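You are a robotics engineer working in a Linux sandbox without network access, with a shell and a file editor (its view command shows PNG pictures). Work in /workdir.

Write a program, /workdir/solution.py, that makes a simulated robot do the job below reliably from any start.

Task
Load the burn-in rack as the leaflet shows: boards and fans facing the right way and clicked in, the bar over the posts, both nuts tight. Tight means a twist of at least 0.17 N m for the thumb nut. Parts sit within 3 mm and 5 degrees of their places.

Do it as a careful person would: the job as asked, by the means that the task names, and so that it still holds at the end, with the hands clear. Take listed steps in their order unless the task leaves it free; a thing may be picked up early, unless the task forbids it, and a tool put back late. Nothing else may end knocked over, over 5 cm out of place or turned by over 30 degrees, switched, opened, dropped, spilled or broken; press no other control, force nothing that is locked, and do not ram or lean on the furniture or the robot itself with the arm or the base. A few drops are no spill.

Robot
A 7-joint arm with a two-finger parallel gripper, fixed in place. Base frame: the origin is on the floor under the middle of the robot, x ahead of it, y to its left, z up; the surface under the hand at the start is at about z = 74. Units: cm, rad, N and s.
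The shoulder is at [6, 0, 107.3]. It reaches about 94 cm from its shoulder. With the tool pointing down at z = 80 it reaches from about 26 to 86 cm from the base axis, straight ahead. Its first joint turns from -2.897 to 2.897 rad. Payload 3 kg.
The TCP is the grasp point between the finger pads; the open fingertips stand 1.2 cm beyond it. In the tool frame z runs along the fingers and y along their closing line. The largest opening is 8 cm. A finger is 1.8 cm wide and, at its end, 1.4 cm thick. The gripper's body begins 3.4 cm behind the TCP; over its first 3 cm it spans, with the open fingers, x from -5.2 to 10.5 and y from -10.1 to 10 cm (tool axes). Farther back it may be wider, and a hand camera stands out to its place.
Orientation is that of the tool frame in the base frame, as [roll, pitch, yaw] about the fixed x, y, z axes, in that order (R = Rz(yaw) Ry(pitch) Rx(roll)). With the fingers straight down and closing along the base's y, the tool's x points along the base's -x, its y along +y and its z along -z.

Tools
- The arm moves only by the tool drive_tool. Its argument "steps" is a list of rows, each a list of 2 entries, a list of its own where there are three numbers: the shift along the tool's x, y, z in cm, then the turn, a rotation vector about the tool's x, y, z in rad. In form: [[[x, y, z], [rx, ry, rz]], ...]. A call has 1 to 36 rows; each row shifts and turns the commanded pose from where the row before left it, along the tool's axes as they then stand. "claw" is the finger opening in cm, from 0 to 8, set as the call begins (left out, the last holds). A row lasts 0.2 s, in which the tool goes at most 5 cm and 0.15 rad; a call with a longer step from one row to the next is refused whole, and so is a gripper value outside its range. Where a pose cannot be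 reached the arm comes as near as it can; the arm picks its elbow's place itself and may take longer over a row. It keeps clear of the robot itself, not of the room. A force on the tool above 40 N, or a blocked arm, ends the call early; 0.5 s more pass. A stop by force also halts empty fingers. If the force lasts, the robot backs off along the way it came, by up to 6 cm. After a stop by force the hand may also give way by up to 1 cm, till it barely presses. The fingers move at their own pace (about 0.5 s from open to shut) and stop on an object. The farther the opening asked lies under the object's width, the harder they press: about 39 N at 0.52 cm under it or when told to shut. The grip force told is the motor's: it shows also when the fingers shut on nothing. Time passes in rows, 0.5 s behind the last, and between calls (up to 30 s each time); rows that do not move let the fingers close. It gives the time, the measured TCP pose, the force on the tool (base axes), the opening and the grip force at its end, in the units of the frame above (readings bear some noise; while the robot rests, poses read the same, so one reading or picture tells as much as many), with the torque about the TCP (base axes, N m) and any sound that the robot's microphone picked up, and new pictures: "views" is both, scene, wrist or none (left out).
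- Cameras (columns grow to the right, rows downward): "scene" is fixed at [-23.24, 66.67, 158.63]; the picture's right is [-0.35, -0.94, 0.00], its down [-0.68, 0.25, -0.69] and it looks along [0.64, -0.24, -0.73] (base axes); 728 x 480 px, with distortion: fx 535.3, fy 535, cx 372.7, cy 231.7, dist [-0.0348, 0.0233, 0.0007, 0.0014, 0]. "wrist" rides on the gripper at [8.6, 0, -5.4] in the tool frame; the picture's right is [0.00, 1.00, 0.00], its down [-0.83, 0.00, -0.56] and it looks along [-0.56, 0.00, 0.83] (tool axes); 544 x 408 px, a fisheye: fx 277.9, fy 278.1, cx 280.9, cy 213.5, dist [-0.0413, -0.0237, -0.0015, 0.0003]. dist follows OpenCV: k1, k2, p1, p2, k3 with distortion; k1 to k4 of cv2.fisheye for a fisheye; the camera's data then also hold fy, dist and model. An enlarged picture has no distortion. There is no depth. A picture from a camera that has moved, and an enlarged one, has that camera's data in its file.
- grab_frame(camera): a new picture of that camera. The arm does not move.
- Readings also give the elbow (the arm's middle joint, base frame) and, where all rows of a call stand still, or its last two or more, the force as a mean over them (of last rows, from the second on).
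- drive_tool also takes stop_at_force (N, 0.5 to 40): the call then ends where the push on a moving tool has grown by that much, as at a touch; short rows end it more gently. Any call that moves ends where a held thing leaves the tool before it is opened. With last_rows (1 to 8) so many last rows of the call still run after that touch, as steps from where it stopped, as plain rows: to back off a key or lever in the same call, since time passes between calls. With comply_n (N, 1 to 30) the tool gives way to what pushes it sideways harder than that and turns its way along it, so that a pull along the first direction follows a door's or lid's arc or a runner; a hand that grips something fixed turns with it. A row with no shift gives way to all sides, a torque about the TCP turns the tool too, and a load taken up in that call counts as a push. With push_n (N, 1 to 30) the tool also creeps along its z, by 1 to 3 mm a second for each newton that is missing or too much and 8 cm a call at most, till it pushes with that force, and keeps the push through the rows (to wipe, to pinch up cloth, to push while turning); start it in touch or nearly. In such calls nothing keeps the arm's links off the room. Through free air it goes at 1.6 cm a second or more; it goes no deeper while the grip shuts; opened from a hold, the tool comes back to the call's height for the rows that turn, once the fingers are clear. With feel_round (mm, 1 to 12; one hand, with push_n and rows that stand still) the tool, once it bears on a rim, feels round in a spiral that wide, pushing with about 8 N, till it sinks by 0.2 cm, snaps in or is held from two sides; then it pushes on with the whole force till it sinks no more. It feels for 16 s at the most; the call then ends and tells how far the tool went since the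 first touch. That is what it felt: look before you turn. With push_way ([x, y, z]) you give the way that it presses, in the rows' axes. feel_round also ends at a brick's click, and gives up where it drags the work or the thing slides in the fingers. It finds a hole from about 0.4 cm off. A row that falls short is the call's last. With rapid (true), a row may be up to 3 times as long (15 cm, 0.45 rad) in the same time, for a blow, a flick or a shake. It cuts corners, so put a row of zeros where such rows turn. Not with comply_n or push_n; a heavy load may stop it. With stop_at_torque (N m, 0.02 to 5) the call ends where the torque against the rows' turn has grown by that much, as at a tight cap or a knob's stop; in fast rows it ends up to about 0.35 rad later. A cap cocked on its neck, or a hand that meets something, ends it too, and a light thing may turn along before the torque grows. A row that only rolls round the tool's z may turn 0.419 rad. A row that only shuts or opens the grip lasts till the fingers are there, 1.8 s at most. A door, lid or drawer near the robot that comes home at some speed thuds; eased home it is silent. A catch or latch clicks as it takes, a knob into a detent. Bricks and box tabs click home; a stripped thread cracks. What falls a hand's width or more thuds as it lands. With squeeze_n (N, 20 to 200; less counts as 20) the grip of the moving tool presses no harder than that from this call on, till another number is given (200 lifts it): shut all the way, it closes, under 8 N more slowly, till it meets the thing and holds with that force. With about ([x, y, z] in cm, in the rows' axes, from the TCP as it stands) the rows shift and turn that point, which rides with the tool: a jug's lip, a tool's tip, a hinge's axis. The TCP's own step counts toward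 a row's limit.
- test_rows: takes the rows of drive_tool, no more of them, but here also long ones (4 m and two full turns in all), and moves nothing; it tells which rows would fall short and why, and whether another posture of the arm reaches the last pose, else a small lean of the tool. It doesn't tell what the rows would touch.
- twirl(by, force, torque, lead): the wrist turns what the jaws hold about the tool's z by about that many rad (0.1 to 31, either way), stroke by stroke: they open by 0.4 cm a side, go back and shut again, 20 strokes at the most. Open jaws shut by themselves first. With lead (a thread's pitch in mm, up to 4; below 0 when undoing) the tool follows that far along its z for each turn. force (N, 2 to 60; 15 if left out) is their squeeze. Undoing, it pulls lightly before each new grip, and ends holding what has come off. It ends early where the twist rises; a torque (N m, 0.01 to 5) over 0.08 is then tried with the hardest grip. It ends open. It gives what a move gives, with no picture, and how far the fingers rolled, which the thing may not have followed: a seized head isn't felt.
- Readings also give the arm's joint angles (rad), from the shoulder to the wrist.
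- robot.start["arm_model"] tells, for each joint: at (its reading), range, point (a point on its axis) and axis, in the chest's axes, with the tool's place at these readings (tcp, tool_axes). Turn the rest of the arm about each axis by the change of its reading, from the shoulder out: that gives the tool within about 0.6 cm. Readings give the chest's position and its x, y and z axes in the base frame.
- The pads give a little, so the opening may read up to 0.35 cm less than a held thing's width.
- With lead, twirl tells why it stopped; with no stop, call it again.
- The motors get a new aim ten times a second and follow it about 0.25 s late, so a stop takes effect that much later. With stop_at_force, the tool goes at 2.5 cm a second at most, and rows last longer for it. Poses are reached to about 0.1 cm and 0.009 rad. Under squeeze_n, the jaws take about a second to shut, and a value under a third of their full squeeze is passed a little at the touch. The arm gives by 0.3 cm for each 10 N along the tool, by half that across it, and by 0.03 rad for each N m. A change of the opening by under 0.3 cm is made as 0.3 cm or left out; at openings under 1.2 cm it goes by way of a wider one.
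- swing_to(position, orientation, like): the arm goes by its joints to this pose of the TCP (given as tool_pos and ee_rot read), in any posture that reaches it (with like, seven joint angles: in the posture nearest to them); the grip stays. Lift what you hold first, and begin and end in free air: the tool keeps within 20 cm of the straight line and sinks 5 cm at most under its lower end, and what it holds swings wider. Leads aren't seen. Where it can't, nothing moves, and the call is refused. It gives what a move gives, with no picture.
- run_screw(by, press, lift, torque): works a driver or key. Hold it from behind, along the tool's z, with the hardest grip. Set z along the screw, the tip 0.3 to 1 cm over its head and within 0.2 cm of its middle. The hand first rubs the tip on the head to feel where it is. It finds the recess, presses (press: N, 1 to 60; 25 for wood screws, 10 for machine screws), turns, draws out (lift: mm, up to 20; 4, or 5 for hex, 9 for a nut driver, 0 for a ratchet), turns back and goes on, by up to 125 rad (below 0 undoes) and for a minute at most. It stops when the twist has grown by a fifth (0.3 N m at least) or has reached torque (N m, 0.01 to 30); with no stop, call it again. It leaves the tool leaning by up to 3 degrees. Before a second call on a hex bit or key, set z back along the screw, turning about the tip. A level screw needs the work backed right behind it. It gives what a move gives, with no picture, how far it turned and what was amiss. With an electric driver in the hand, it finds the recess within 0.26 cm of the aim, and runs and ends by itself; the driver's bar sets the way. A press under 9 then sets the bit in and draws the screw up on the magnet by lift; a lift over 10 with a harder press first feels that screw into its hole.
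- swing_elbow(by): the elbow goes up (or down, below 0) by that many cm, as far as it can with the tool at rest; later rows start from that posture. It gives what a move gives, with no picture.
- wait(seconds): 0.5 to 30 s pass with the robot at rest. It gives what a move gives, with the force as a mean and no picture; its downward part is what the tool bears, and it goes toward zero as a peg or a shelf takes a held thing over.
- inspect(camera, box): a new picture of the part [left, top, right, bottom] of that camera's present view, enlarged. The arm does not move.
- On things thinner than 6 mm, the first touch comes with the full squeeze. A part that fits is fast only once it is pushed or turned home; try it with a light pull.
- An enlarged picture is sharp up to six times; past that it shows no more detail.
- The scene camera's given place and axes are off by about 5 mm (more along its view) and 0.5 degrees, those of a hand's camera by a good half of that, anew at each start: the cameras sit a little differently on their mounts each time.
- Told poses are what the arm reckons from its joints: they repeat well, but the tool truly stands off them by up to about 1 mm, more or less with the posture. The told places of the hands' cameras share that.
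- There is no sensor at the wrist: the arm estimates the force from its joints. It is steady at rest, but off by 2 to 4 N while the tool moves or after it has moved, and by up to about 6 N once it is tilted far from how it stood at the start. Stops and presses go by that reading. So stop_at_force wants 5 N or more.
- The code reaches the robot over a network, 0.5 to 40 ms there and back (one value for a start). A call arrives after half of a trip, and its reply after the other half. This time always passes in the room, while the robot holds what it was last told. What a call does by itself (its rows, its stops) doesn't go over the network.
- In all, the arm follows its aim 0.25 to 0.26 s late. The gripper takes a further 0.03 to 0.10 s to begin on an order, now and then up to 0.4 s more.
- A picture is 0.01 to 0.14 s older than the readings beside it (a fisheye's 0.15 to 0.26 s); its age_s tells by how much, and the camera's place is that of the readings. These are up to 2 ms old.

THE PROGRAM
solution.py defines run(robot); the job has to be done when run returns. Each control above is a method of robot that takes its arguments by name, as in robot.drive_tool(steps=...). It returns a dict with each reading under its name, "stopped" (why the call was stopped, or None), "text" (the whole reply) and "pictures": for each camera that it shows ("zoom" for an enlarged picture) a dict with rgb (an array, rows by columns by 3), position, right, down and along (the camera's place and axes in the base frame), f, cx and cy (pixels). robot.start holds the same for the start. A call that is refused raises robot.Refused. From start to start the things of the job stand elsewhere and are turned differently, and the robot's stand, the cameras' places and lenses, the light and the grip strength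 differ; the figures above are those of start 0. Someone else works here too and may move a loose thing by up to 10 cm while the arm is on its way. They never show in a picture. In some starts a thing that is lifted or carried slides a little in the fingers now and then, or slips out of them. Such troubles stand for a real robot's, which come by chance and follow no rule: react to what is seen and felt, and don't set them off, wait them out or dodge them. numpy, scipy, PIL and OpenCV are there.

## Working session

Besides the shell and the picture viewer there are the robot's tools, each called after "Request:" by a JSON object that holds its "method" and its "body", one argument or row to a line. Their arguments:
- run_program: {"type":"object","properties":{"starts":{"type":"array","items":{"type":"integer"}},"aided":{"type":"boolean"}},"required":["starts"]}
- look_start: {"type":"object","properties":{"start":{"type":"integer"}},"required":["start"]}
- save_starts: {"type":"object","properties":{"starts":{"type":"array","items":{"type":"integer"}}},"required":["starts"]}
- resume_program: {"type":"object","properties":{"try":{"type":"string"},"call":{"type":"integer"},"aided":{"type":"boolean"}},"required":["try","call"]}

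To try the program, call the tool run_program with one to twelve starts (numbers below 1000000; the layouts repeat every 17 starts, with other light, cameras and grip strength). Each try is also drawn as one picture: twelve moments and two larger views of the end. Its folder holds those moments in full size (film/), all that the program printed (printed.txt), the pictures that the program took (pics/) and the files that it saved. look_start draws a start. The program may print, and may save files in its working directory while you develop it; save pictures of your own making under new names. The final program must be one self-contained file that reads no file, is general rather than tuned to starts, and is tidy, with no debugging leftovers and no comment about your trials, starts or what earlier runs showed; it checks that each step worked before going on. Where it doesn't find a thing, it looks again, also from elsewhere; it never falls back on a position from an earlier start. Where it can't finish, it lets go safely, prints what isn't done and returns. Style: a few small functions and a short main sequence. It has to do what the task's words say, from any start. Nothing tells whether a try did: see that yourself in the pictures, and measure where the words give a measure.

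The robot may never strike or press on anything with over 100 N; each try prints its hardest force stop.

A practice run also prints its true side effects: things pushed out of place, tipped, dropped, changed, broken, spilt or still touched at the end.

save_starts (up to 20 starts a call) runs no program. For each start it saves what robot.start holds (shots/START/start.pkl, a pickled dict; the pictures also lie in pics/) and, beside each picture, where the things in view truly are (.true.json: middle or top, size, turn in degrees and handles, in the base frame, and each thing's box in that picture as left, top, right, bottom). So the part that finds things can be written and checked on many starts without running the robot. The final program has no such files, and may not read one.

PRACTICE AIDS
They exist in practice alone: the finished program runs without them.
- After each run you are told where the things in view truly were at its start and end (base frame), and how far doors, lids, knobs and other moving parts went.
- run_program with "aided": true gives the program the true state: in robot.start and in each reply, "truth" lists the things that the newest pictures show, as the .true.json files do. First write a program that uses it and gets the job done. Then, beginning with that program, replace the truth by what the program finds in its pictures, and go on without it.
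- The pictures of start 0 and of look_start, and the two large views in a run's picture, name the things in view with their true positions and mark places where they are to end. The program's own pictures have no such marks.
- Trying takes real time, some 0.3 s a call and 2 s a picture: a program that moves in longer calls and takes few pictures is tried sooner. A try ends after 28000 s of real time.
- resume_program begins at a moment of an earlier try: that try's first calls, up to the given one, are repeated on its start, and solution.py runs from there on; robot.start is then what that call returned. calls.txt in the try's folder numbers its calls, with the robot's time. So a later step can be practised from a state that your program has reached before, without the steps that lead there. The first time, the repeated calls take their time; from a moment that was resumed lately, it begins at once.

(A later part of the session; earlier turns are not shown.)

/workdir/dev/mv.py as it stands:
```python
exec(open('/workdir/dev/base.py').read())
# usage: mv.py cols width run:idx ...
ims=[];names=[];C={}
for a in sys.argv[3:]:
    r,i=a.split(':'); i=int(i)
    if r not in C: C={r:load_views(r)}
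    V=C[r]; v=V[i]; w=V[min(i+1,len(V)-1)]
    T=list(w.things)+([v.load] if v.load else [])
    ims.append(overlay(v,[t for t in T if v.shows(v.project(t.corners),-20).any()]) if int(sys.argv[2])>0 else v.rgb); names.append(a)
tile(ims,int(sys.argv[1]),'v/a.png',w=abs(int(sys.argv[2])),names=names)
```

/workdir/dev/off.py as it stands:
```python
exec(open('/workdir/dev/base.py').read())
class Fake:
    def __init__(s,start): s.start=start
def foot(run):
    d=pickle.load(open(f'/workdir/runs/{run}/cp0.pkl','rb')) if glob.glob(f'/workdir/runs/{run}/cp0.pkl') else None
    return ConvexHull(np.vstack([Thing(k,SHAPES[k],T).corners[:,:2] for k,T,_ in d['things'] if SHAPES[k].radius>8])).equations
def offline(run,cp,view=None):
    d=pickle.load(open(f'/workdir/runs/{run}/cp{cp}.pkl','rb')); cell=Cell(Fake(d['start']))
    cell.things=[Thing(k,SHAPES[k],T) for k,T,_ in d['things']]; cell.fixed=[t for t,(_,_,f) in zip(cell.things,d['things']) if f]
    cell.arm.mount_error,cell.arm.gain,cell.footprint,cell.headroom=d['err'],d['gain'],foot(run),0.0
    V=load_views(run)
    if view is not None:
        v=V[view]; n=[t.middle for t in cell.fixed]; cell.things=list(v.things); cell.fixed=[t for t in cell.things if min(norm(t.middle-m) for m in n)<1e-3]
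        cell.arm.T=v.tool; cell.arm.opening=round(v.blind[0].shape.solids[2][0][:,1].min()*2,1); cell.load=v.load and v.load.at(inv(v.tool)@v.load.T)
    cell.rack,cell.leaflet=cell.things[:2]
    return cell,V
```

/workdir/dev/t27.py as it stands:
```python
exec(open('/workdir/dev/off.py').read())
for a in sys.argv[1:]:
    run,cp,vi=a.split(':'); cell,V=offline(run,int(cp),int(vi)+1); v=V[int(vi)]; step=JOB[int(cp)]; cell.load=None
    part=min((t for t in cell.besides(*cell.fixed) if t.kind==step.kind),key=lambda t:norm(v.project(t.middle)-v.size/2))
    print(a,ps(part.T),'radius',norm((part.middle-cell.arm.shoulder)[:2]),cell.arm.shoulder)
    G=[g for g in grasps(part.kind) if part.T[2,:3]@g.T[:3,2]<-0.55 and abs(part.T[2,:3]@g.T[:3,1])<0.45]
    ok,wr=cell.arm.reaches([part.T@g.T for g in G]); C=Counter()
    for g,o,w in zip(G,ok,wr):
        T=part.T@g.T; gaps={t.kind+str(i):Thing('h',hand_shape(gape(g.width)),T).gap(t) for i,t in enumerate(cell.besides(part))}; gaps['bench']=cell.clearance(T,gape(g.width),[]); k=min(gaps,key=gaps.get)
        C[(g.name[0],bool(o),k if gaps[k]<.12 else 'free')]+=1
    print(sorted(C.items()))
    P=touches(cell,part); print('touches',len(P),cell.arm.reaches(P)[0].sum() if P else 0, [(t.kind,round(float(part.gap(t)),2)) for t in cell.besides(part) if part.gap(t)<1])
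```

```bash
cd /workdir; python3 dev/mv.py 3 500 033_start71:29 033_start71:31 033_start71:37; python3 dev/t27.py 033_start71:1:38 | cut -c1-900; grep -E "40 N|above" runs/033_start{71,76,84}/log.txt | cut -c1-260
```

```text
runs/033_start71/log.txt:968s c189 v38   * drive_tool {'stop_at_force': 18} 467.40 [22.41 52.86 79.50] [-0.10 -0.10 0.00] 0.00 stops so far: 1, the hardest at 40 N | stopped in row 5: the force on the tool passed its limit at 40 N (the readings are from after 
runs/033_start71/log.txt:969s c190 v38   * drive_tool {} 469.70 [22.41 52.92 83.51] [0.80 -0.80 -1.60] 0.00 stops so far: 1, the hardest at 40 N
runs/033_start71/log.txt:969s c191 v38   * drive_tool {'claw': 8.0} 471.60 [22.41 52.92 83.51] [0.90 -0.80 -1.60] 8.00 stops so far: 1, the hardest at 40 N
runs/033_start71/log.txt:973s c192 v38   * drive_tool {} 477.90 [25.24 57.31 97.02] [0.10 -0.60 -0.60] 8.00 stops so far: 1, the hardest at 40 N
runs/033_start71/log.txt:973s c193 v38   * swing_elbow {'by': 20} 478.70 [25.23 57.31 97.03] [0.10 -0.50 -0.50] 8.00 out of reach, approached as far as the arm can: row 1 | stops so far: 1, the hardest at 40 N
runs/033_start71/log.txt:973s c194 v38   * drive_tool {} 479.40 [25.24 57.31 97.03] [0.20 -0.40 -0.60] 8.00 stops so far: 1, the hardest at 40 N
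runs/033_start71/log.txt:976s c196 v39   * drive_tool {} 486.30 [27.03 49.76 97.00] [0.60 0.60 0.10] 8.00 stops so far: 1, the hardest at 40 N
runs/033_start71/log.txt:976s c197 v39   * swing_elbow {'by': 20} 487.10 [27.03 49.76 97.00] [0.70 0.70 0.10] 8.00 out of reach, approached as far as the arm can: row 1 | stops so far: 1, the hardest at 40 N
runs/033_start71/log.txt:976s c198 v39   * drive_tool {} 487.80 [27.03 49.76 97.00] [0.70 0.70 0.20] 8.00 stops so far: 1, the hardest at 40 N
runs/033_start71/log.txt:979s c200 v40   * drive_tool {} 494.70 [19.43 47.89 97.03] [1.60 -1.00 -0.30] 8.00 stops so far: 1, the hardest at 40 N
runs/033_start71/log.txt:979s c201 v40   * swing_elbow {'by': 20} 495.50 [19.43 47.89 97.03] [1.70 -1.10 -0.40] 8.00 out of reach, approached as far as the arm can: row 1 | stops so far: 1, the hardest at 40 N
runs/033_start71/log.txt:979s c202 v40   * drive_tool {} 496.20 [19.43 47.89 97.03] [1.60 -1.10 -0.30] 8.00 stops so far: 1, the hardest at 40 N
runs/033_start71/log.txt:1015s c204 v41   * drive_tool {} 505.90 [21.11 50.83 90.75] [1.10 0.60 1.60] 8.00 stops so far: 1, the hardest at 40 N
runs/033_start71/log.txt:1015s c205 v41   * swing_elbow {'by': 20} 506.70 [21.12 50.83 90.75] [0.90 0.50 1.60] 8.00 out of reach, approached as far as the arm can: row 1 | stops so far: 1, the hardest at 40 N
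runs/033_start71/log.txt:1015s c206 v41   * drive_tool {} 507.40 [21.11 50.83 90.75] [1.10 0.50 1.60] 8.00 stops so far: 1, the hardest at 40 N
runs/033_start71/log.txt:1018s c208 v42   * drive_tool {} 514.30 [20.53 53.86 90.81] [0.60 -1.60 -1.00] 8.00 stops so far: 1, the hardest at 40 N
runs/033_start71/log.txt:1018s c209 v42   * drive_tool {} 515.00 [20.52 53.86 90.81] [0.50 -1.60 -1.00] 8.00 stops so far: 1, the hardest at 40 N
runs/033_start71/log.txt:1049s c211 v43   * drive_tool {'claw': 0.0} 522.90 [20.52 53.86 90.81] [0.50 -1.40 -1.00] 0.00 stops so far: 1, the hardest at 40 N
runs/033_start71/log.txt:1052s c212 v43   * drive_tool {} 530.90 [21.72 53.21 84.97] [0.80 0.80 -0.20] 0.00 stops so far: 1, the hardest at 40 N
runs/033_start71/log.txt:1053s c213 v43   * drive_tool {} 536.90 [22.31 52.90 81.95] [0.70 0.50 -1.30] 0.00 stops so far: 1, the hardest at 40 N
runs/033_start71/log.txt:1054s c214 v43   * swing_elbow {'by': 20} 538.20 [22.29 52.87 81.94] [0.00 0.50 -1.30] 0.00 out of reach, approached as far as the arm can: row 1 | stops so far: 1, the hardest at 40 N
runs/033_start71/log.txt:1054s c215 v43   * drive_tool {} 539.80 [22.40 52.89 80.67] [2.00 0.30 0.60] 0.00 stops so far: 1, the hardest at 40 N
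runs/033_start71/log.txt:1056s c216 v43   * drive_tool {'stop_at_force': 5} 543.60 [22.43 52.91 79.48] [0.20 0.70 0.20] 0.00 stops so far: 1, the hardest at 40 N | stopped in row 16: the force on the tool changed by as much as was asked; the commanded pose now
runs/033_start71/log.txt:1057s c217 v43   * drive_tool {'stop_at_force': 18} 547.30 [24.08 56.30 79.50] [-1.00 -1.90 3.20] 0.00 stops so far: 1, the hardest at 40 N
runs/033_start71/log.txt:1058s c218 v43   * drive_tool {} 549.60 [24.07 56.18 83.27] [-0.20 1.40 -0.50] 0.00 stops so far: 1, the hardest at 40 N
runs/033_start71/log.txt:1059s c219 v43   * drive_tool {'claw': 8.0} 551.30 [24.07 56.18 83.29] [0.70 0.90 -1.40] 8.00 stops so far: 1, the hardest at 40 N
runs/033_start71/log.txt:1063s c220 v43   * drive_tool {} 555.60 [29.54 56.01 97.04] [0.30 1.80 0.60] 8.00 stops so far: 1, the hardest at 40 N
runs/033_start71/log.txt:1063s c221 v43   * drive_tool {} 556.30 [29.55 56.01 97.04] [0.20 1.60 0.40] 8.00 stops so far: 1, the hardest at 40 N
runs/033_start71/log.txt:1066s c223 v44   * drive_tool {} 563.10 [23.88 50.50 97.05] [1.50 1.60 0.00] 8.00 stops so far: 1, the hardest at 40 N
runs/033_start71/log.txt:1066s c224 v44   * drive_tool {} 563.90 [23.88 50.50 97.05] [1.50 1.60 -0.10] 8.00 stops so far: 1, the hardest at 40 N
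runs/033_start71/log.txt:1068s c226 v45   * drive_tool {} 570.70 [18.47 56.21 97.04] [-0.60 -0.30 0.10] 8.00 stops so far: 1, the hardest at 40 N
runs/033_start71/log.txt:1069s c227 v45   * drive_tool {} 571.40 [18.47 56.21 97.04] [-0.60 -0.40 0.30] 8.00 stops so far: 1, the hardest at 40 N
runs/033_start71/log.txt:1106s c229 v46   * drive_tool {} 580.90 [21.74 55.96 90.83] [0.60 -0.20 1.10] 8.00 stops so far: 1, the hardest at 40 N
runs/033_start71/log.txt:1107s c230 v46   * drive_tool {} 581.60 [21.74 55.96 90.83] [0.70 -0.10 1.10] 8.00 stops so far: 1, the hardest at 40 N
runs/033_start71/log.txt:1110s c232 v47   * drive_tool {} 588.50 [23.64 53.76 90.79] [0.70 -1.30 -0.60] 8.00 stops so far: 1, the hardest at 40 N
runs/033_start71/log.txt:1110s c233 v47   * drive_tool {} 589.20 [23.64 53.76 90.79] [0.80 -1.20 -0.60] 8.00 stops so far: 1, the hardest at 40 N
runs/033_start71/log.txt:1148s c235 v48   * drive_tool {'claw': 0.0} 597.60 [23.64 53.76 90.79] [0.80 -1.10 -0.50] 0.00 stops so far: 1, the hardest at 40 N
runs/033_start71/log.txt:1151s c236 v48   * drive_tool {} 604.40 [23.87 55.96 82.07] [0.30 1.00 -0.20] 0.00 stops so far: 1, the hardest at 40 N
runs/033_start71/log.txt:1152s c237 v48   * swing_elbow {'by': 20} 605.50 [23.86 55.98 82.05] [1.00 -1.10 0.00] 0.00 out of reach, approached as far as the arm can: row 1 | stops so far: 1, the hardest at 40 N
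runs/033_start71/log.txt:1152s c238 v48   * drive_tool {} 607.00 [23.90 55.97 80.64] [1.80 0.40 1.20] 0.00 stops so far: 1, the hardest at 40 N
runs/033_start71/log.txt:1154s c239 v48   * drive_tool {'stop_at_force': 5} 610.70 [23.87 56.08 79.50] [0.40 -1.10 0.40] 0.00 stops so far: 1, the hardest at 40 N | stopped in row 16: the force on the tool changed by as much as was asked; the commanded pose no
runs/033_start71/log.txt:1155s c240 v48   * drive_tool {'stop_at_force': 18} 614.90 [22.17 52.35 79.49] [1.90 3.10 4.10] 0.00 stops so far: 1, the hardest at 40 N
runs/033_start71/log.txt:1156s c241 v48   * drive_tool {} 617.20 [22.07 52.26 83.29] [1.50 -0.20 0.30] 0.00 stops so far: 1, the hardest at 40 N
runs/033_start71/log.txt:1157s c242 v48   * drive_tool {'claw': 8.0} 618.90 [22.07 52.26 83.29] [1.50 0.00 0.30] 8.00 stops so far: 1, the hardest at 40 N
runs/033_start71/log.txt:1161s c243 v48   * drive_tool {} 623.10 [27.67 51.85 97.00] [0.40 0.60 -1.10] 8.00 stops so far: 1, the hardest at 40 N
runs/033_start71/log.txt:1161s c244 v48   * drive_tool {} 623.90 [27.68 51.85 97.00] [0.30 0.80 -1.00] 8.00 stops so far: 1, the hardest at 40 N
runs/033_start71/log.txt:1164s c246 v49   * drive_tool {} 630.70 [22.29 57.70 97.08] [1.70 0.90 -0.60] 8.00 stops so far: 1, the hardest at 40 N
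runs/033_start71/log.txt:1164s c247 v49   * swing_elbow {'by': 20} 631.50 [22.29 57.70 97.07] [1.70 0.80 -0.50] 8.00 out of reach, approached as far as the arm can: row 1 | stops so far: 1, the hardest at 40 N
runs/033_start71/log.txt:1165s c248 v49   * drive_tool {} 632.20 [22.29 57.70 97.07] [1.50 0.80 -0.50] 8.00 stops so far: 1, the hardest at 40 N
runs/033_start71/log.txt:1168s c250 v50   * drive_tool {} 640.10 [22.08 48.86 97.10] [1.10 0.20 0.70] 8.00 stops so far: 1, the hardest at 40 N
runs/033_start71/log.txt:1170s c251 v50   * drive_tool {} 644.50 [21.91 46.58 97.03] [1.60 1.80 0.00] 8.00 stops so far: 1, the hardest at 40 N
runs/033_start71/log.txt:1170s c252 v50   * swing_elbow {'by': 20} 645.30 [21.91 46.58 97.03] [1.70 1.80 0.10] 8.00 out of reach, approached as far as the arm can: row 1 | stops so far: 1, the hardest at 40 N
runs/033_start71/log.txt:1170s c253 v50   * drive_tool {} 646.00 [21.91 46.58 97.03] [1.70 1.80 0.00] 8.00 stops so far: 1, the hardest at 40 N
runs/033_start71/log.txt:1209s c255 v51   * drive_tool {} 655.90 [22.00 50.08 90.81] [-0.10 0.30 0.60] 8.00 stops so far: 1, the hardest at 40 N
runs/033_start71/log.txt:1209s c256 v51   * drive_tool {} 656.60 [22.00 50.08 90.81] [-0.10 0.30 0.60] 8.00 stops so far: 1, the hardest at 40 N
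runs/033_start71/log.txt:1212s c258 v52   * drive_tool {} 663.50 [24.19 51.88 90.83] [0.30 1.40 -0.30] 8.00 stops so far: 1, the hardest at 40 N
runs/033_start71/log.txt:1212s c259 v52   * swing_elbow {'by': 20} 664.30 [24.19 51.88 90.83] [0.40 1.50 -0.10] 8.00 out of reach, approached as far as the arm can: row 1 | stops so far: 1, the hardest at 40 N
runs/033_start71/log.txt:1212s c260 v52   * drive_tool {} 665.00 [24.19 51.88 90.83] [0.40 1.50 -0.30] 8.00 stops so far: 1, the hardest at 40 N
runs/033_start71/log.txt:1242s c262 v53   * drive_tool {'claw': 0.0} 673.40 [24.19 51.88 90.83] [0.50 1.30 -0.10] 0.00 stops so far: 1, the hardest at 40 N
runs/033_start71/log.txt:1243s c263 v53   * drive_tool {} 676.20 [22.21 52.30 81.97] [0.70 0.80 -0.30] 0.00 stops so far: 1, the hardest at 40 N
runs/033_start71/log.txt:1244s c264 v53   * swing_elbow {'by': 20} 677.00 [22.20 52.30 81.97] [0.60 0.60 -0.40] 0.00 out of reach, approached as far as the arm can: row 1 | stops so far: 1, the hardest at 40 N
runs/033_start71/log.txt:1244s c265 v53   * drive_tool {} 678.50 [22.07 52.34 80.59] [2.00 -0.30 1.30] 0.00 stops so far: 1, the hardest at 40 N
runs/033_start71/log.txt:1245s c266 v53   * drive_tool {} 679.70 [22.16 52.31 80.60] [1.40 1.00 0.60] 0.00 stops so far: 1, the hardest at 40 N
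runs/033_start71/log.txt:1246s c267 v53   * drive_tool {'stop_at_force': 5} 683.10 [22.19 52.32 79.49] [0.20 -0.60 0.20] 0.00 stops so far: 1, the hardest at 40 N | stopped in row 14: the force on the tool changed by as much as was asked; the commanded pose no
runs/033_start71/log.txt:1248s c268 v53   * drive_tool {'stop_at_force': 18} 687.20 [24.12 56.21 79.47] [0.90 -2.20 5.90] 0.00 stops so far: 1, the hardest at 40 N
runs/033_start71/log.txt:1248s c269 v53   * drive_tool {} 689.50 [24.15 56.18 83.27] [1.70 0.50 -0.40] 0.00 stops so far: 1, the hardest at 40 N
runs/033_start71/log.txt:1249s c270 v53   * drive_tool {'claw': 8.0} 691.40 [24.13 56.17 83.24] [0.60 0.90 -0.80] 8.00 stops so far: 1, the hardest at 40 N
runs/033_start71/log.txt:1252s c271 v53   * drive_tool {} 695.70 [29.54 55.84 97.11] [0.60 -0.10 0.20] 8.00 stops so far: 1, the hardest at 40 N
runs/033_start71/log.txt:1253s c272 v53   * swing_elbow {'by': 20} 696.50 [29.54 55.84 97.11] [0.70 0.00 0.10] 8.00 out of reach, approached as far as the arm can: row 1 | stops so far: 1, the hardest at 40 N
runs/033_start71/log.txt:1253s c273 v53   * drive_tool {} 697.30 [29.54 55.84 97.11] [0.70 -0.10 0.20] 8.00 stops so far: 1, the hardest at 40 N
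runs/033_start71/log.txt:1256s c275 v54   * drive_tool {} 704.10 [23.89 50.43 97.09] [0.90 1.60 -0.20] 8.00 stops so far: 1, the hardest at 40 N
runs/033_start71/log.txt:1256s c276 v54   * swing_elbow {'by': 20} 704.90 [23.89 50.43 97.09] [0.90 1.60 -0.30] 8.00 out of reach, approached as far as the arm can: row 1 | stops so far: 1, the hardest at 40 N
runs/033_start71/log.txt:1256s c277 v54   * drive_tool {} 705.60 [23.89 50.43 97.09] [1.00 1.70 -0.20] 8.00 stops so far: 1, the hardest at 40 N
runs/033_start71/log.txt:1259s c279 v55   * drive_tool {} 712.50 [18.53 56.17 97.09] [0.90 -0.60 -0.70] 8.00 stops so far: 1, the hardest at 40 N
runs/033_start71/log.txt:1259s c280 v55   * drive_tool {} 713.20 [18.53 56.17 97.09] [0.80 -0.50 -0.60] 8.00 stops so far: 1, the hardest at 40 N
runs/033_start71/log.txt:1300s c282 v56   * drive_tool {} 722.90 [21.89 55.94 90.81] [-0.50 1.40 0.40] 8.00 stops so far: 1, the hardest at 40 N
runs/033_start71/log.txt:1300s c283 v56   * drive_tool {} 723.60 [21.89 55.94 90.81] [-0.60 1.30 0.40] 8.00 stops so far: 1, the hardest at 40 N
runs/033_start71/log.txt:1302s c285 v57   * drive_tool {} 730.50 [23.82 53.64 90.85] [1.50 1.00 0.40] 8.00 stops so far: 1, the hardest at 40 N
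runs/033_start71/log.txt:1303s c286 v57   * swing_elbow {'by': 20} 731.30 [23.82 53.64 90.86] [1.60 0.90 0.20] 8.00 out of reach, approached as far as the arm can: row 1 | stops so far: 1, the hardest at 40 N
runs/033_start71/log.txt:1303s c287 v57   * drive_tool {} 732.00 [23.82 53.64 90.85] [1.40 0.90 0.20] 8.00 stops so far: 1, the hardest at 40 N
runs/033_start71/log.txt:1338s c289 v58   * drive_tool {'claw': 0.0} 740.40 [23.82 53.64 90.86] [1.40 0.80 0.20] 0.00 stops so far: 1, the hardest at 40 N
runs/033_start71/log.txt:1340s c290 v58   * drive_tool {} 747.30 [24.06 56.06 81.87] [1.00 -0.60 0.10] 0.00 stops so far: 1, the hardest at 40 N
runs/033_start71/log.txt:1340s c291 v58   * swing_elbow {'by': 20} 748.20 [23.97 56.04 81.90] [1.20 1.00 0.70] 0.00 out of reach, approached as far as the arm can: row 1 | stops so far: 1, the hardest at 40 N
runs/033_start71/log.txt:1341s c292 v58   * drive_tool {} 749.70 [24.03 56.04 80.63] [0.20 1.30 -0.60] 0.00 stops so far: 1, the hardest at 40 N
runs/033_start71/log.txt:1342s c293 v58   * drive_tool {'stop_at_force': 5} 753.20 [23.99 56.03 79.49] [0.70 0.80 2.00] 0.00 stops so far: 1, the hardest at 40 N | stopped in row 15: the force on the tool changed by as much as was asked; the commanded pose now
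runs/033_start71/log.txt:1344s c294 v58   * drive_tool {'stop_at_force': 18} 757.40 [22.12 52.37 79.48] [1.40 1.20 4.70] 0.00 stops so far: 1, the hardest at 40 N
runs/033_start71/log.txt:1345s c295 v58   * drive_tool {} 759.70 [22.12 52.25 83.25] [1.00 -0.10 -1.10] 0.00 stops so far: 1, the hardest at 40 N
runs/033_start71/log.txt:1345s c296 v58   * drive_tool {'claw': 8.0} 761.40 [22.09 52.26 83.25] [1.30 -0.20 -0.60] 8.00 stops so far: 1, the hardest at 40 N
runs/033_start71/log.txt:1349s c297 v58   * drive_tool {} 765.70 [27.50 52.02 97.03] [0.00 1.60 1.20] 8.00 stops so far: 1, the hardest at 40 N
runs/033_start71/log.txt:1349s c298 v58   * swing_elbow {'by': 20} 766.50 [27.50 52.02 97.03] [0.00 1.80 1.20] 8.00 out of reach, approached as far as the arm can: row 1 | stops so far: 1, the hardest at 40 N
runs/033_start71/log.txt:1349s c299 v58   * drive_tool {} 767.20 [27.50 52.02 97.03] [0.10 1.60 1.10] 8.00 stops so far: 1, the hardest at 40 N
< truncated lines 92-1301 >
...o far: 1, the hardest at 40 N
runs/033_start84/log.txt:4867s c1344 v243   * drive_tool {} 2978.80 [36.64 61.42 84.82] [3.70 0.90 0.60] 2.29 stops so far: 1, the hardest at 40 N
runs/033_start84/log.txt:4868s c1345 v243   * drive_tool {} 2980.10 [36.63 61.42 84.82] [2.80 -1.60 0.50] 2.20 stops so far: 1, the hardest at 40 N
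runs/033_start84/log.txt:4868s c1346 v243   * drive_tool {} 2981.40 [36.63 61.43 84.81] [1.80 -6.70 2.20] 2.17 stops so far: 1, the hardest at 40 N
runs/033_start84/log.txt:4869s c1347 v243   * drive_tool {'claw': 3.3} 2983.30 [36.63 61.40 84.82] [-0.30 -1.10 0.60] 3.28 stops so far: 1, the hardest at 40 N
runs/033_start84/log.txt:4870s c1348 v243   * drive_tool {} 2986.00 [36.55 61.47 89.93] [0.50 0.70 0.20] 3.28 stops so far: 1, the hardest at 40 N
runs/033_start84/log.txt:4870s c1349 v243   * drive_tool {} 2986.70 [36.55 61.47 89.91] [0.60 0.80 0.40] 3.28 stops so far: 1, the hardest at 40 N
runs/033_start84/log.txt:4875s c1351 v244   * drive_tool {} 2994.20 [67.02 27.15 82.62] [2.00 0.80 1.00] 3.28 stops so far: 1, the hardest at 40 N
runs/033_start84/log.txt:4875s c1352 v244   * drive_tool {} 2994.90 [67.02 27.15 82.63] [1.90 0.80 0.90] 3.28 stops so far: 1, the hardest at 40 N
runs/033_start84/log.txt:4877s c1354 v245   * drive_tool {} 3001.80 [65.24 29.31 82.77] [0.50 1.90 -0.70] 3.28 stops so far: 1, the hardest at 40 N
runs/033_start84/log.txt:4877s c1355 v245   * drive_tool {} 3002.50 [65.24 29.31 82.77] [0.50 2.00 -0.70] 3.28 stops so far: 1, the hardest at 40 N
runs/033_start84/log.txt:4890s c1357 v246   * drive_tool {'claw': 3.3} 3007.40 [65.24 29.31 82.77] [0.30 1.90 -0.70] 3.28 stops so far: 1, the hardest at 40 N
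runs/033_start84/log.txt:4891s c1358 v246   * drive_tool {} 3011.30 [65.23 27.35 81.65] [0.10 -0.60 -1.00] 3.28 stops so far: 1, the hardest at 40 N
runs/033_start84/log.txt:4892s c1359 v246   * drive_tool {} 3012.00 [65.23 27.35 81.65] [0.10 -0.60 -1.10] 3.28 stops so far: 1, the hardest at 40 N
runs/033_start84/log.txt:4893s c1361 v247   * drive_tool {} 3013.30 [65.25 27.47 81.56] [0.10 0.00 -0.70] 3.28 stops so far: 1, the hardest at 40 N
runs/033_start84/log.txt:4893s c1362 v247   * drive_tool {} 3014.40 [65.12 27.38 81.58] [0.00 0.40 0.30] 3.28 stops so far: 1, the hardest at 40 N
runs/033_start84/log.txt:4893s c1363 v247   * drive_tool {} 3015.50 [65.23 27.47 81.70] [0.30 0.50 0.20] 3.28 stops so far: 1, the hardest at 40 N
runs/033_start84/log.txt:4894s c1364 v247   * drive_tool {} 3016.60 [65.23 27.36 81.58] [0.70 0.90 0.50] 3.28 stops so far: 1, the hardest at 40 N
runs/033_start84/log.txt:4894s c1365 v247   * drive_tool {} 3017.70 [65.23 27.36 81.58] [0.80 0.90 0.50] 3.28 stops so far: 1, the hardest at 40 N
runs/033_start84/log.txt:4895s c1366 v247   * drive_tool {'stop_at_force': 8} 3022.00 [65.17 27.35 76.69] [1.10 0.40 0.90] 3.28 stops so far: 1, the hardest at 40 N
runs/033_start84/log.txt:4895s c1367 v247   * drive_tool {} 3023.10 [65.25 27.50 76.58] [1.00 0.30 0.30] 3.28 stops so far: 1, the hardest at 40 N
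runs/033_start84/log.txt:4895s c1368 v247   * drive_tool {} 3024.20 [65.24 27.41 76.59] [1.20 0.20 0.30] 3.28 stops so far: 1, the hardest at 40 N
runs/033_start84/log.txt:4895s c1369 v247   * drive_tool {} 3025.30 [65.15 27.33 76.67] [0.80 0.40 0.20] 3.28 stops so far: 1, the hardest at 40 N
runs/033_start84/log.txt:4896s c1370 v247   * drive_tool {} 3026.40 [65.16 27.43 76.56] [0.00 0.20 0.00] 3.28 stops so far: 1, the hardest at 40 N
runs/033_start84/log.txt:4896s c1371 v247   * drive_tool {} 3027.50 [65.24 27.44 76.67] [0.00 1.00 0.10] 3.28 stops so far: 1, the hardest at 40 N
runs/033_start84/log.txt:4896s c1372 v247   * drive_tool {'claw': 0.0} 3029.00 [65.24 27.44 76.67] [-0.50 0.90 -0.10] 2.15 stops so far: 1, the hardest at 40 N
runs/033_start84/log.txt:4898s c1373 v247   * drive_tool {'stop_at_force': 20} 3031.30 [65.22 27.39 78.66] [0.40 1.70 -1.20] 2.15 stops so far: 1, the hardest at 40 N
runs/033_start84/log.txt:4898s c1374 v247   * drive_tool {} 3032.00 [65.22 27.39 78.65] [0.40 1.70 -1.20] 2.15 stops so far: 1, the hardest at 40 N
runs/033_start84/log.txt:4909s c1376 v248   * drive_tool {} 3041.70 [52.81 28.44 77.91] [2.50 1.50 0.50] 2.15 stops so far: 1, the hardest at 40 N
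runs/033_start84/log.txt:4911s c1377 v248   * drive_tool {} 3045.80 [54.39 43.74 88.23] [1.50 0.10 -0.80] 2.15 stops so far: 1, the hardest at 40 N
runs/033_start84/log.txt:4912s c1378 v248   * swing_elbow {'by': 20} 3046.90 [54.27 43.77 88.19] [2.20 0.00 -0.20] 2.15 out of reach, approached as far as the arm can: row 1 | stops so far: 1, the hardest at 40 N
runs/033_start84/log.txt:4913s c1379 v248   * drive_tool {} 3047.60 [54.29 43.74 88.19] [2.00 0.00 -0.30] 2.15 stops so far: 1, the hardest at 40 N
runs/033_start84/log.txt:4913s c1380 v248   * drive_tool {} 3048.30 [54.29 43.74 88.18] [2.20 0.00 -0.40] 2.15 stops so far: 1, the hardest at 40 N
runs/033_start84/log.txt:4914s c1382 v249   * drive_tool {} 3049.20 [54.29 43.74 88.19] [2.00 0.10 -0.30] 2.15 stops so far: 1, the hardest at 40 N
runs/033_start84/log.txt:4918s c1384 v250   * drive_tool {} 3051.70 [54.39 43.74 86.70] [1.20 1.80 0.70] 2.15 stops so far: 1, the hardest at 40 N
runs/033_start84/log.txt:4919s c1385 v250   * drive_tool {} 3052.80 [54.40 43.74 86.71] [1.20 1.90 0.80] 2.15 stops so far: 1, the hardest at 40 N
runs/033_start84/log.txt:4919s c1386 v250   * drive_tool {} 3053.90 [54.34 43.73 86.61] [1.10 2.50 0.80] 2.15 stops so far: 1, the hardest at 40 N
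runs/033_start84/log.txt:4920s c1387 v250   * drive_tool {} 3055.10 [54.36 43.72 86.71] [1.10 2.40 0.60] 2.15 stops so far: 1, the hardest at 40 N
runs/033_start84/log.txt:4921s c1388 v250   * drive_tool {} 3056.20 [54.36 43.71 86.69] [1.60 2.20 0.70] 2.15 stops so far: 1, the hardest at 40 N
runs/033_start84/log.txt:4921s c1389 v250   * drive_tool {} 3056.80 [54.36 43.72 86.70] [1.60 2.10 0.70] 2.15 stops so far: 1, the hardest at 40 N
runs/033_start84/log.txt:4922s c1391 v251   * drive_tool {} 3057.70 [54.36 43.72 86.70] [1.50 2.00 0.80] 2.15 stops so far: 1, the hardest at 40 N
runs/033_start84/log.txt:4926s c1393 v252   * drive_tool {} 3059.60 [54.37 43.71 86.48] [1.00 -0.40 0.60] 2.15 stops so far: 1, the hardest at 40 N
runs/033_start84/log.txt:4926s c1394 v252   * drive_tool {} 3060.70 [54.37 43.71 86.48] [1.00 -0.50 0.40] 2.15 stops so far: 1, the hardest at 40 N
runs/033_start84/log.txt:4927s c1395 v252   * drive_tool {} 3061.80 [54.37 43.71 86.49] [1.10 -0.30 0.60] 2.15 stops so far: 1, the hardest at 40 N
runs/033_start84/log.txt:4927s c1396 v252   * drive_tool {} 3062.90 [54.48 43.72 86.45] [1.40 -0.50 0.20] 2.15 stops so far: 1, the hardest at 40 N
runs/033_start84/log.txt:4928s c1397 v252   * drive_tool {} 3064.10 [54.37 43.74 86.41] [2.40 0.70 0.00] 2.15 stops so far: 1, the hardest at 40 N
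runs/033_start84/log.txt:4929s c1398 v252   * drive_tool {'stop_at_force': 7} 3067.10 [54.36 43.74 85.55] [2.50 0.40 1.30] 2.15 stops so far: 1, the hardest at 40 N | stopped in row 13: the force on the tool changed by as much as was asked; the commanded pose 
runs/033_start84/log.txt:4930s c1399 v252   * drive_tool {} 3067.80 [54.36 43.74 85.55] [2.50 0.50 1.10] 2.15 stops so far: 1, the hardest at 40 N
runs/033_start84/log.txt:4940s c1401 v253   * twirl {'by': 9, 'lead': 1, 'torque': 0.3} 3096.40 [54.36 43.75 85.39] [0.40 0.80 1.30] 3.48 stops so far: 1, the hardest at 40 N | fingers rolled: 9.006 | strokes: 4
runs/033_start84/log.txt:4940s c1402 v253   * drive_tool {} 3097.50 [54.31 43.89 85.25] [1.20 1.50 2.20] 3.48 stops so far: 1, the hardest at 40 N
runs/033_start84/log.txt:4950s c1403 v253   * twirl {'by': 9, 'lead': 1, 'torque': 0.3} 3133.50 [54.33 43.78 85.13] [1.10 -0.90 0.30] 3.48 stops so far: 1, the hardest at 40 N | fingers rolled: 9.006 | strokes: 4
runs/033_start84/log.txt:4950s c1404 v253   * drive_tool {} 3134.60 [54.35 43.93 85.02] [1.40 -0.80 0.70] 3.48 stops so far: 1, the hardest at 40 N
runs/033_start84/log.txt:4962s c1405 v253   * twirl {'by': 9, 'lead': 1, 'torque': 0.3} 3171.20 [54.36 43.76 84.86] [0.80 1.40 0.40] 3.48 stops so far: 1, the hardest at 40 N | fingers rolled: 9.006 | strokes: 4
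runs/033_start84/log.txt:4962s c1406 v253   * drive_tool {} 3172.30 [54.29 43.87 84.86] [1.10 1.90 0.00] 3.48 stops so far: 1, the hardest at 40 N
runs/033_start84/log.txt:4975s c1407 v253   * twirl {'by': 9, 'lead': 1, 'torque': 0.3} 3208.90 [54.31 43.73 84.76] [-0.10 1.20 -0.30] 3.48 stops so far: 1, the hardest at 40 N | fingers rolled: 9.006 | strokes: 4
runs/033_start84/log.txt:4976s c1408 v253   * drive_tool {} 3210.00 [54.31 43.90 84.82] [0.60 1.40 -0.80] 3.48 stops so far: 1, the hardest at 40 N
runs/033_start84/log.txt:4986s c1409 v253   * twirl {'by': 9, 'lead': 1, 'torque': 0.3} 3236.20 [54.38 43.77 84.87] [2.20 1.40 0.00] 3.48 stops so far: 1, the hardest at 40 N | fingers rolled: 3.543 | strokes: 4 | stopped: the twist at the wrist rose to the to
runs/033_start84/log.txt:4987s c1410 v253   * drive_tool {} 3237.30 [54.39 43.85 84.86] [2.10 1.40 -0.70] 3.48 stops so far: 1, the hardest at 40 N
runs/033_start84/log.txt:4987s c1411 v253   * drive_tool {} 3238.60 [54.34 43.87 84.86] [0.30 2.70 1.50] 3.48 stops so far: 1, the hardest at 40 N
runs/033_start84/log.txt:4987s c1412 v253   * drive_tool {} 3239.90 [54.33 43.89 84.89] [-0.80 2.00 0.70] 3.48 stops so far: 1, the hardest at 40 N
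runs/033_start84/log.txt:4987s c1413 v253   * drive_tool {} 3241.20 [54.31 43.92 84.90] [-0.90 2.10 -0.10] 3.48 stops so far: 1, the hardest at 40 N
runs/033_start84/log.txt:4988s c1414 v253   * drive_tool {} 3242.50 [54.32 43.87 84.89] [-0.30 1.40 -0.40] 3.48 stops so far: 1, the hardest at 40 N
runs/033_start84/log.txt:4988s c1415 v253   * drive_tool {} 3244.00 [54.34 43.90 84.89] [0.60 2.60 1.50] 3.48 stops so far: 1, the hardest at 40 N
runs/033_start84/log.txt:4988s c1416 v253   * drive_tool {} 3245.30 [54.28 43.85 84.85] [0.00 2.10 0.20] 3.48 stops so far: 1, the hardest at 40 N
runs/033_start84/log.txt:4989s c1417 v253   * drive_tool {} 3246.60 [54.31 43.89 84.84] [0.70 2.50 -0.30] 3.48 stops so far: 1, the hardest at 40 N
runs/033_start84/log.txt:4989s c1418 v253   * drive_tool {} 3247.90 [54.33 43.87 84.85] [-0.10 1.20 0.40] 3.48 stops so far: 1, the hardest at 40 N
runs/033_start84/log.txt:4990s c1419 v253   * drive_tool {'claw': 0.0} 3249.40 [54.36 43.88 84.85] [2.40 2.50 0.60] 2.26 stops so far: 1, the hardest at 40 N
runs/033_start84/log.txt:4990s c1420 v253   * drive_tool {} 3250.70 [54.37 43.89 84.88] [0.60 1.40 0.50] 2.15 stops so far: 1, the hardest at 40 N
runs/033_start84/log.txt:4991s c1421 v253   * drive_tool {} 3252.00 [54.40 43.90 84.88] [3.30 1.90 2.50] 2.15 stops so far: 1, the hardest at 40 N
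runs/033_start84/log.txt:4992s c1422 v253   * drive_tool {} 3253.30 [54.37 43.79 84.87] [2.50 -0.40 2.90] 2.23 stops so far: 1, the hardest at 40 N
runs/033_start84/log.txt:4993s c1423 v253   * drive_tool {} 3254.70 [54.39 43.79 84.87] [3.80 2.30 1.00] 2.29 stops so far: 1, the hardest at 40 N
runs/033_start84/log.txt:4994s c1424 v253   * drive_tool {} 3256.00 [54.41 43.79 84.86] [3.80 -0.80 1.60] 2.23 stops so far: 1, the hardest at 40 N
runs/033_start84/log.txt:4995s c1425 v253   * drive_tool {} 3257.30 [54.38 43.77 84.86] [2.70 -2.10 1.90] 2.15 stops so far: 1, the hardest at 40 N
runs/033_start84/log.txt:4996s c1426 v253   * drive_tool {} 3258.60 [54.36 43.75 84.86] [0.80 -4.00 0.10] 2.26 stops so far: 1, the hardest at 40 N
runs/033_start84/log.txt:4996s c1427 v253   * drive_tool {} 3259.90 [54.35 43.75 84.85] [1.50 0.00 -0.70] 2.29 stops so far: 1, the hardest at 40 N
runs/033_start84/log.txt:4997s c1428 v253   * drive_tool {'claw': 3.3} 3261.40 [54.37 43.88 84.85] [0.30 1.00 -0.30] 3.28 stops so far: 1, the hardest at 40 N
runs/033_start84/log.txt:4997s c1429 v253   * drive_tool {} 3264.10 [54.35 43.84 89.89] [0.40 2.30 0.70] 3.28 stops so far: 1, the hardest at 40 N
runs/033_start84/log.txt:4997s c1430 v253   * drive_tool {} 3264.80 [54.35 43.84 89.87] [0.40 2.10 0.60] 3.28 stops so far: 1, the hardest at 40 N
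runs/033_start84/log.txt:4999s c1432 v254   * drive_tool {'claw': 8.0} 3266.80 [54.35 43.84 89.88] [0.40 2.10 0.70] 8.00 stops so far: 1, the hardest at 40 N
runs/033_start84/log.txt:5001s c1433 v254   * drive_tool {} 3272.40 [42.05 46.93 101.87] [-1.00 0.80 -1.60] 8.00 stops so far: 1, the hardest at 40 N
runs/033_start84/log.txt:5001s c1434 v254   * drive_tool {} 3273.20 [42.05 46.93 101.87] [-1.00 0.80 -1.40] 8.00 stops so far: 1, the hardest at 40 N
runs/033_start84/log.txt:5003s c1436 v255   * drive_tool {} 3281.00 [51.56 52.58 101.91] [1.00 0.50 0.30] 8.00 stops so far: 1, the hardest at 40 N
runs/033_start84/log.txt:5004s c1437 v255   * drive_tool {} 3282.10 [51.56 52.58 101.91] [1.10 0.40 0.20] 8.00 stops so far: 1, the hardest at 40 N
runs/033_start84/log.txt:5004s c1438 v255   * swing_elbow {'by': 20} 3282.90 [51.56 52.58 101.91] [1.20 0.40 0.30] 8.00 out of reach, approached as far as the arm can: row 1 | stops so far: 1, the hardest at 40 N
runs/033_start84/log.txt:5004s c1439 v255   * drive_tool {} 3283.60 [51.56 52.58 101.91] [1.10 0.40 0.10] 8.00 stops so far: 1, the hardest at 40 N
runs/033_start84/log.txt:5006s c1441 v256   * drive_tool {} 3288.80 [48.35 57.98 101.86] [0.70 1.30 -0.10] 8.00 stops so far: 1, the hardest at 40 N
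runs/033_start84/log.txt:5006s c1442 v256   * swing_elbow {'by': 20} 3289.80 [48.26 57.97 101.91] [1.00 0.70 1.10] 8.00 out of reach, approached as far as the arm can: row 1 | stops so far: 1, the hardest at 40 N
runs/033_start84/log.txt:5006s c1443 v256   * drive_tool {} 3290.60 [48.27 57.97 101.89] [1.00 0.60 1.20] 8.00 stops so far: 1, the hardest at 40 N
runs/033_start84/log.txt:5028s c1445 v257   * drive_tool {} 3299.20 [48.27 57.97 101.89] [1.10 0.70 1.20] 8.00 stops so far: 1, the hardest at 40 N
runs/033_start84/log.txt:5034s c1447 v258   * drive_tool {} 3308.70 [43.11 46.39 93.90] [1.80 3.00 0.30] 8.00 stops so far: 1, the hardest at 40 N
runs/033_start84/log.txt:5034s c1448 v258   * drive_tool {} 3309.80 [43.11 46.39 93.90] [1.80 3.00 0.30] 8.00 stops so far: 1, the hardest at 40 N
runs/033_start84/log.txt:5034s c1449 v258   * drive_tool {} 3310.50 [43.11 46.39 93.91] [1.70 2.90 0.30] 8.00 stops so far: 1, the hardest at 40 N
runs/033_start84/log.txt:5036s c1451 v259   * drive_tool {} 3317.30 [39.10 47.29 93.91] [1.70 2.10 1.00] 8.00 stops so far: 1, the hardest at 40 N
runs/033_start84/log.txt:5037s c1452 v259   * drive_tool {} 3318.10 [39.10 47.29 93.91] [1.70 2.10 1.10] 8.00 stops so far: 1, the hardest at 40 N
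runs/033_start84/log.txt:5038s c1454 v260   * drive_tool {} 3323.20 [39.04 50.33 93.93] [2.10 3.10 1.90] 8.00 stops so far: 1, the hardest at 40 N
runs/033_start84/log.txt:5038s c1455 v260   * drive_tool {} 3323.90 [39.04 50.33 93.93] [2.20 3.20 1.80] 8.00 stops so far: 1, the hardest at 40 NTraceback (most recent call last):
  File "/workdir/dev/t27.py", line 4, in <module>
    part=min((t for t in cell.besides(*cell.fixed) if t.kind==step.kind),key=lambda t:norm(v.project(t.middle)-v.size/2))
ValueError: min() iterable argument is empty
```

View /workdir/v/a.png

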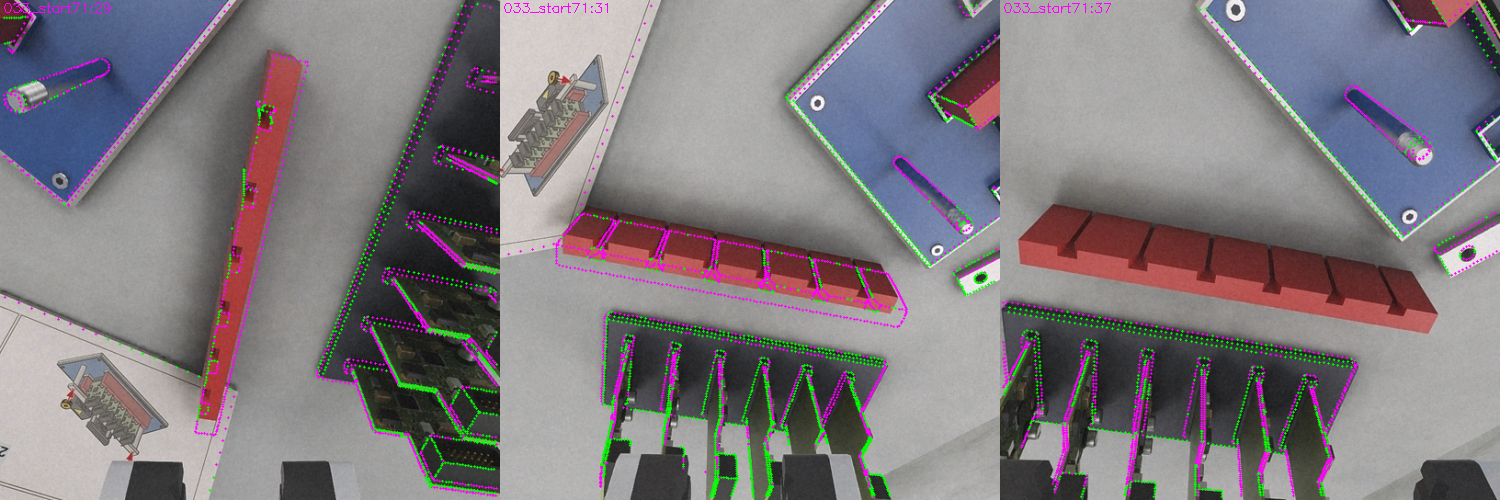

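```bash
cd /workdir; cat > dev/g.sh <<'E'
#!/bin/bash
# g.sh run from lines width : log without the call lines
awk -v p="$2" '$0~p{f=1} f' runs/$1/log.txt | grep -vE '  \* |joints| aim | hover | load | search |lowered|pressed' | cut -d' ' -f2- | tr -s ' ' | sed -E 's/(size_up [^>]*>) \[([^]]*)\].*/\1/' | cut -c1-${4:-130} | head -$3
E
chmod +x dev/g.sh; dev/g.sh 033_start73 "===== board 7" 16; echo; dev/g.sh 033_start81 "===== sleeve 11" 14; echo;  dev/g.sh 033_start78 "===== sleeve 10" 50 | uniq -f2 | grep -v "finds no way" | head -30; grep -hE "passed its limit" runs/033_start{76,84}/log.txt | cut -c1-150
```

```text
c698 v129 ===== board 7
c704 v131 size_up board<[31.13 70.47 79.55] yaw -110.0 tilt 3.6>
c704 v131 plan board (0, -1, 0) 0 True <[52.92 42.12 76.19] r[ 0.02 -0. -45.06]> lean 3.59 0.02
c726 v133 TROUBLE a part has slipped out of the fingers
c739 v136 surveyed [board<[84.62 48.48 74.44] yaw 70.2 tilt 85.6>] missing []
c753 v140 size_up board<[82.07 47.18 76.82] yaw -131.3 tilt 90.2>
c753 v140 TROUBLE the hand finds no way to take a board
c765 v144 size_up board<[82.05 47.21 76.77] yaw -132.0 tilt 91.0>
c765 v144 TROUBLE the hand finds no way to take a board
c772 v146 size_up board<[82.03 47.24 76.81] yaw -131.4 tilt 90.2>
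c772 v146 TROUBLE the hand finds no way to take a board
c785 v150 size_up board<[82.08 47.2 76.82] yaw -131.4 tilt 90.3>
c785 v150 TROUBLE the hand finds no way to take a board
c795 v153 surveyed [board<[83.16 48.45 74.46] yaw -36.1 tilt 86.1>] missing []
c808 v157 size_up board<[82.08 47.19 76.81] yaw -131.4 tilt 90.2>
c808 v157 TROUBLE the hand finds no way to take a board

c1426 v290 ===== sleeve 11
c1439 v294 size_up sleeve<[93.7 19.16 74.62] yaw 139.0 tilt 90.2>
c1449 v297 surveyed [sleeve<[78.77 27.93 78.36] yaw 0.1 tilt 0.2>] missing []
c1462 v301 size_up sleeve<[78.76 26.88 78.34] yaw 0.5 tilt 0.0>
c1472 v304 surveyed [sleeve<[88.55 36.21 74.75] yaw 42.1 tilt 91.0>] missing []
c1487 v308 size_up sleeve<[88.84 35.77 74.7 ] yaw 40.0 tilt 90.0>
c1496 v311 surveyed [sleeve<[92.31 34.81 74.7 ] yaw 122.1 tilt 90.0>] missing []
c1508 v315 size_up sleeve<[92.14 35.1 74.69] yaw 128.1 tilt 90.0>
c1508 v315 TROUBLE the hand finds no way to take a sleeve
c1520 v319 size_up sleeve<[92.2 35.03 74.74] yaw 126.8 tilt 89.8>
c1520 v319 TROUBLE the hand finds no way to take a sleeve
c1532 v323 size_up sleeve<[91.45 35.87 74.69] yaw 131.0 tilt 90.0>
c1532 v323 TROUBLE the hand finds no way to take a sleeve
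c1544 v327 size_up sleeve<[91.44 35.85 74.56] yaw 44.4 tilt 91.5>

c891 v170 ===== sleeve 10
c898 v172 size_up sleeve<[72.99 1.66 78.24] yaw -0.6 tilt 0.0>
c898 v172 plan sleeve (0, 1, 0) 0 True <[36.63 40.21 75.36] r[ 0. -0.01 44.88]> lean 0.04 0.01
c921 v174 INJECT sleeve at [-0.93 12.71 5.43]
c921 v174 TROUBLE injected
c934 v177 surveyed [sleeve<[56.51 44.11 77.47] yaw -0.2 tilt 3.1>] missing []
c946 v181 size_up sleeve<[56.83 44.01 77.45] yaw 0.0 tilt 0.5>
c958 v185 size_up sleeve<[56.81 44. 77.45] yaw 0.1 tilt 0.0>
c964 v187 size_up sleeve<[62.77 12.64 78.31] yaw 4.0 tilt 0.0>
c964 v187 plan sleeve (0, 1, 0) 0 True <[36.63 40.21 75.36] r[ 0. -0.01 44.88]> lean 0.04 0.01
c1013 v195 sits sleeve [0.99] [ 0. -0. 0.05] [ 0.31 -0.19 -0.02]
c1013 v195 ===== sleeve 11
c1025 v199 size_up sleeve<[56.85 43.97 77.44] yaw 0.2 tilt 0.0>
c1037 v203 size_up sleeve<[56.84 44. 77.44] yaw -1.2 tilt 0.0>
c1049 v207 size_up sleeve<[56.91 44.04 77.43] yaw 0.9 tilt 1.4>
c1061 v211 size_up sleeve<[56.86 44.13 77.39] yaw 0.7 tilt 2.0>
c1073 v214 surveyed [sleeve<[33.31 42.44 77.46] yaw 0.2 tilt 1.2>] missing []
c1085 v218 size_up sleeve<[35.29 42.78 77.4 ] yaw -0.7 tilt 0.0>
c1095 v221 surveyed [sleeve<[57.99 39.18 77.55] yaw 0.0 tilt 1.3>] missing []
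c1110 v225 size_up sleeve<[59.13 38.22 76.79] yaw -2.5 tilt 14.1>
c1122 v228 surveyed [sleeve<[72.36 17.43 77.45] yaw -0.0 tilt 0.3>] missing []
c1134 v232 size_up sleeve<[73.16 16.89 77.72] yaw 0.6 tilt 28.8>
c1143 v235 surveyed [sleeve<[69.62 34.44 74.65] yaw 12.9 tilt 88.8>] missing []
c1143 v235 TROUBLE a sleeve was not found
c1155 v239 size_up sleeve<[69.62 34.44 74.7 ] yaw 12.9 tilt 90.0>
c1227 v260 surveyed [sleeve<[50.15 44.49 74.76] yaw 49.7 tilt 89.4>] missing []
c1243 v264 size_up sleeve<[49.98 44.65 74.72] yaw 50.0 tilt 90.0>
c1260 v268 size_up sleeve<[50.04 44.63 74.69] yaw -170.3 tilt 90.0>
c1274 v272 size_up sleeve<[49.99 44.63 74.76] yaw -59.9 tilt 90.3>
c1288 v276 size_up sleeve<[49.94 44.68 74.69] yaw -130.2 tilt 90.0>
4554s c1165 v219   * drive_tool {'claw': 0.0} 2624.20 [52.49 -20.17 80.33] [0.80 1.20 -1.60] 2.27 stops so far: 1, the hardest at 40 N | stopped in ro
3070s c847 v156   * drive_tool {'claw': 0.0} 1778.00 [68.96 34.68 82.77] [0.00 1.10 1.20] 0.00 stops so far: 1, the hardest at 40 N | stopped in row 2
```

```bash
cd /workdir; dev/g.sh 033_start81 "===== sleeve 10" 14 110; echo; python3 dev/mv.py 4 400 033_start73:133 033_start73:139 033_start78:174 033_start78:178 033_start78:180 033_start78:262 033_start81:294 033_start81:308
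```

```text
c1008 v188 ===== sleeve 10
c1015 v190 size_up sleeve<[87.52 16.21 78.41] yaw 1.1 tilt 0.0>
c1015 v190 plan sleeve (0, 1, 15) 0 True <[47.39 50.94 75.36] r[ 0.04 -0.01 15.08]> lean 14.99 14.99
c1032 v192 TROUBLE a part has slipped out of the fingers
c1045 v195 surveyed [sleeve<[76.53 33.73 75.3 ] yaw 47.3 tilt 82.0>] missing []
c1051 v197 size_up sleeve<[76.57 33.79 75.21] yaw 47.2 tilt 80.9>
c1051 v197 plan sleeve (1, -1, -45) 0 False <[62.44 12.44 74.7 ] r[ 35.18 -84.92 35.18]> lean 9.13 0.00
c1070 v199 no low way
c1071 v199 TROUBLE a part has slipped out of the fingers
c1148 v220 surveyed [sleeve<[86.51 37.44 74.66] yaw 40.5 tilt 90.8>] missing []
c1161 v224 size_up sleeve<[87.56 37.14 74.86] yaw 34.3 tilt 94.8>
c1170 v227 gone sleeve<[75.57 25.28 78.21] yaw -1.1 tilt 0.3> 0.22
c1230 v245 shifted magazine<[37.32 64.98 74.51] yaw -108.7 tilt 0.6> magazine<[37.27 64.61 74.74] yaw -108.4 t
c1230 v245 surveyed [sleeve<[75.53 25.22 78.25] yaw 0.4 tilt 0.2> sleeve<[77.31 53.53 77.52] yaw -0.1 tilt 0.9
```

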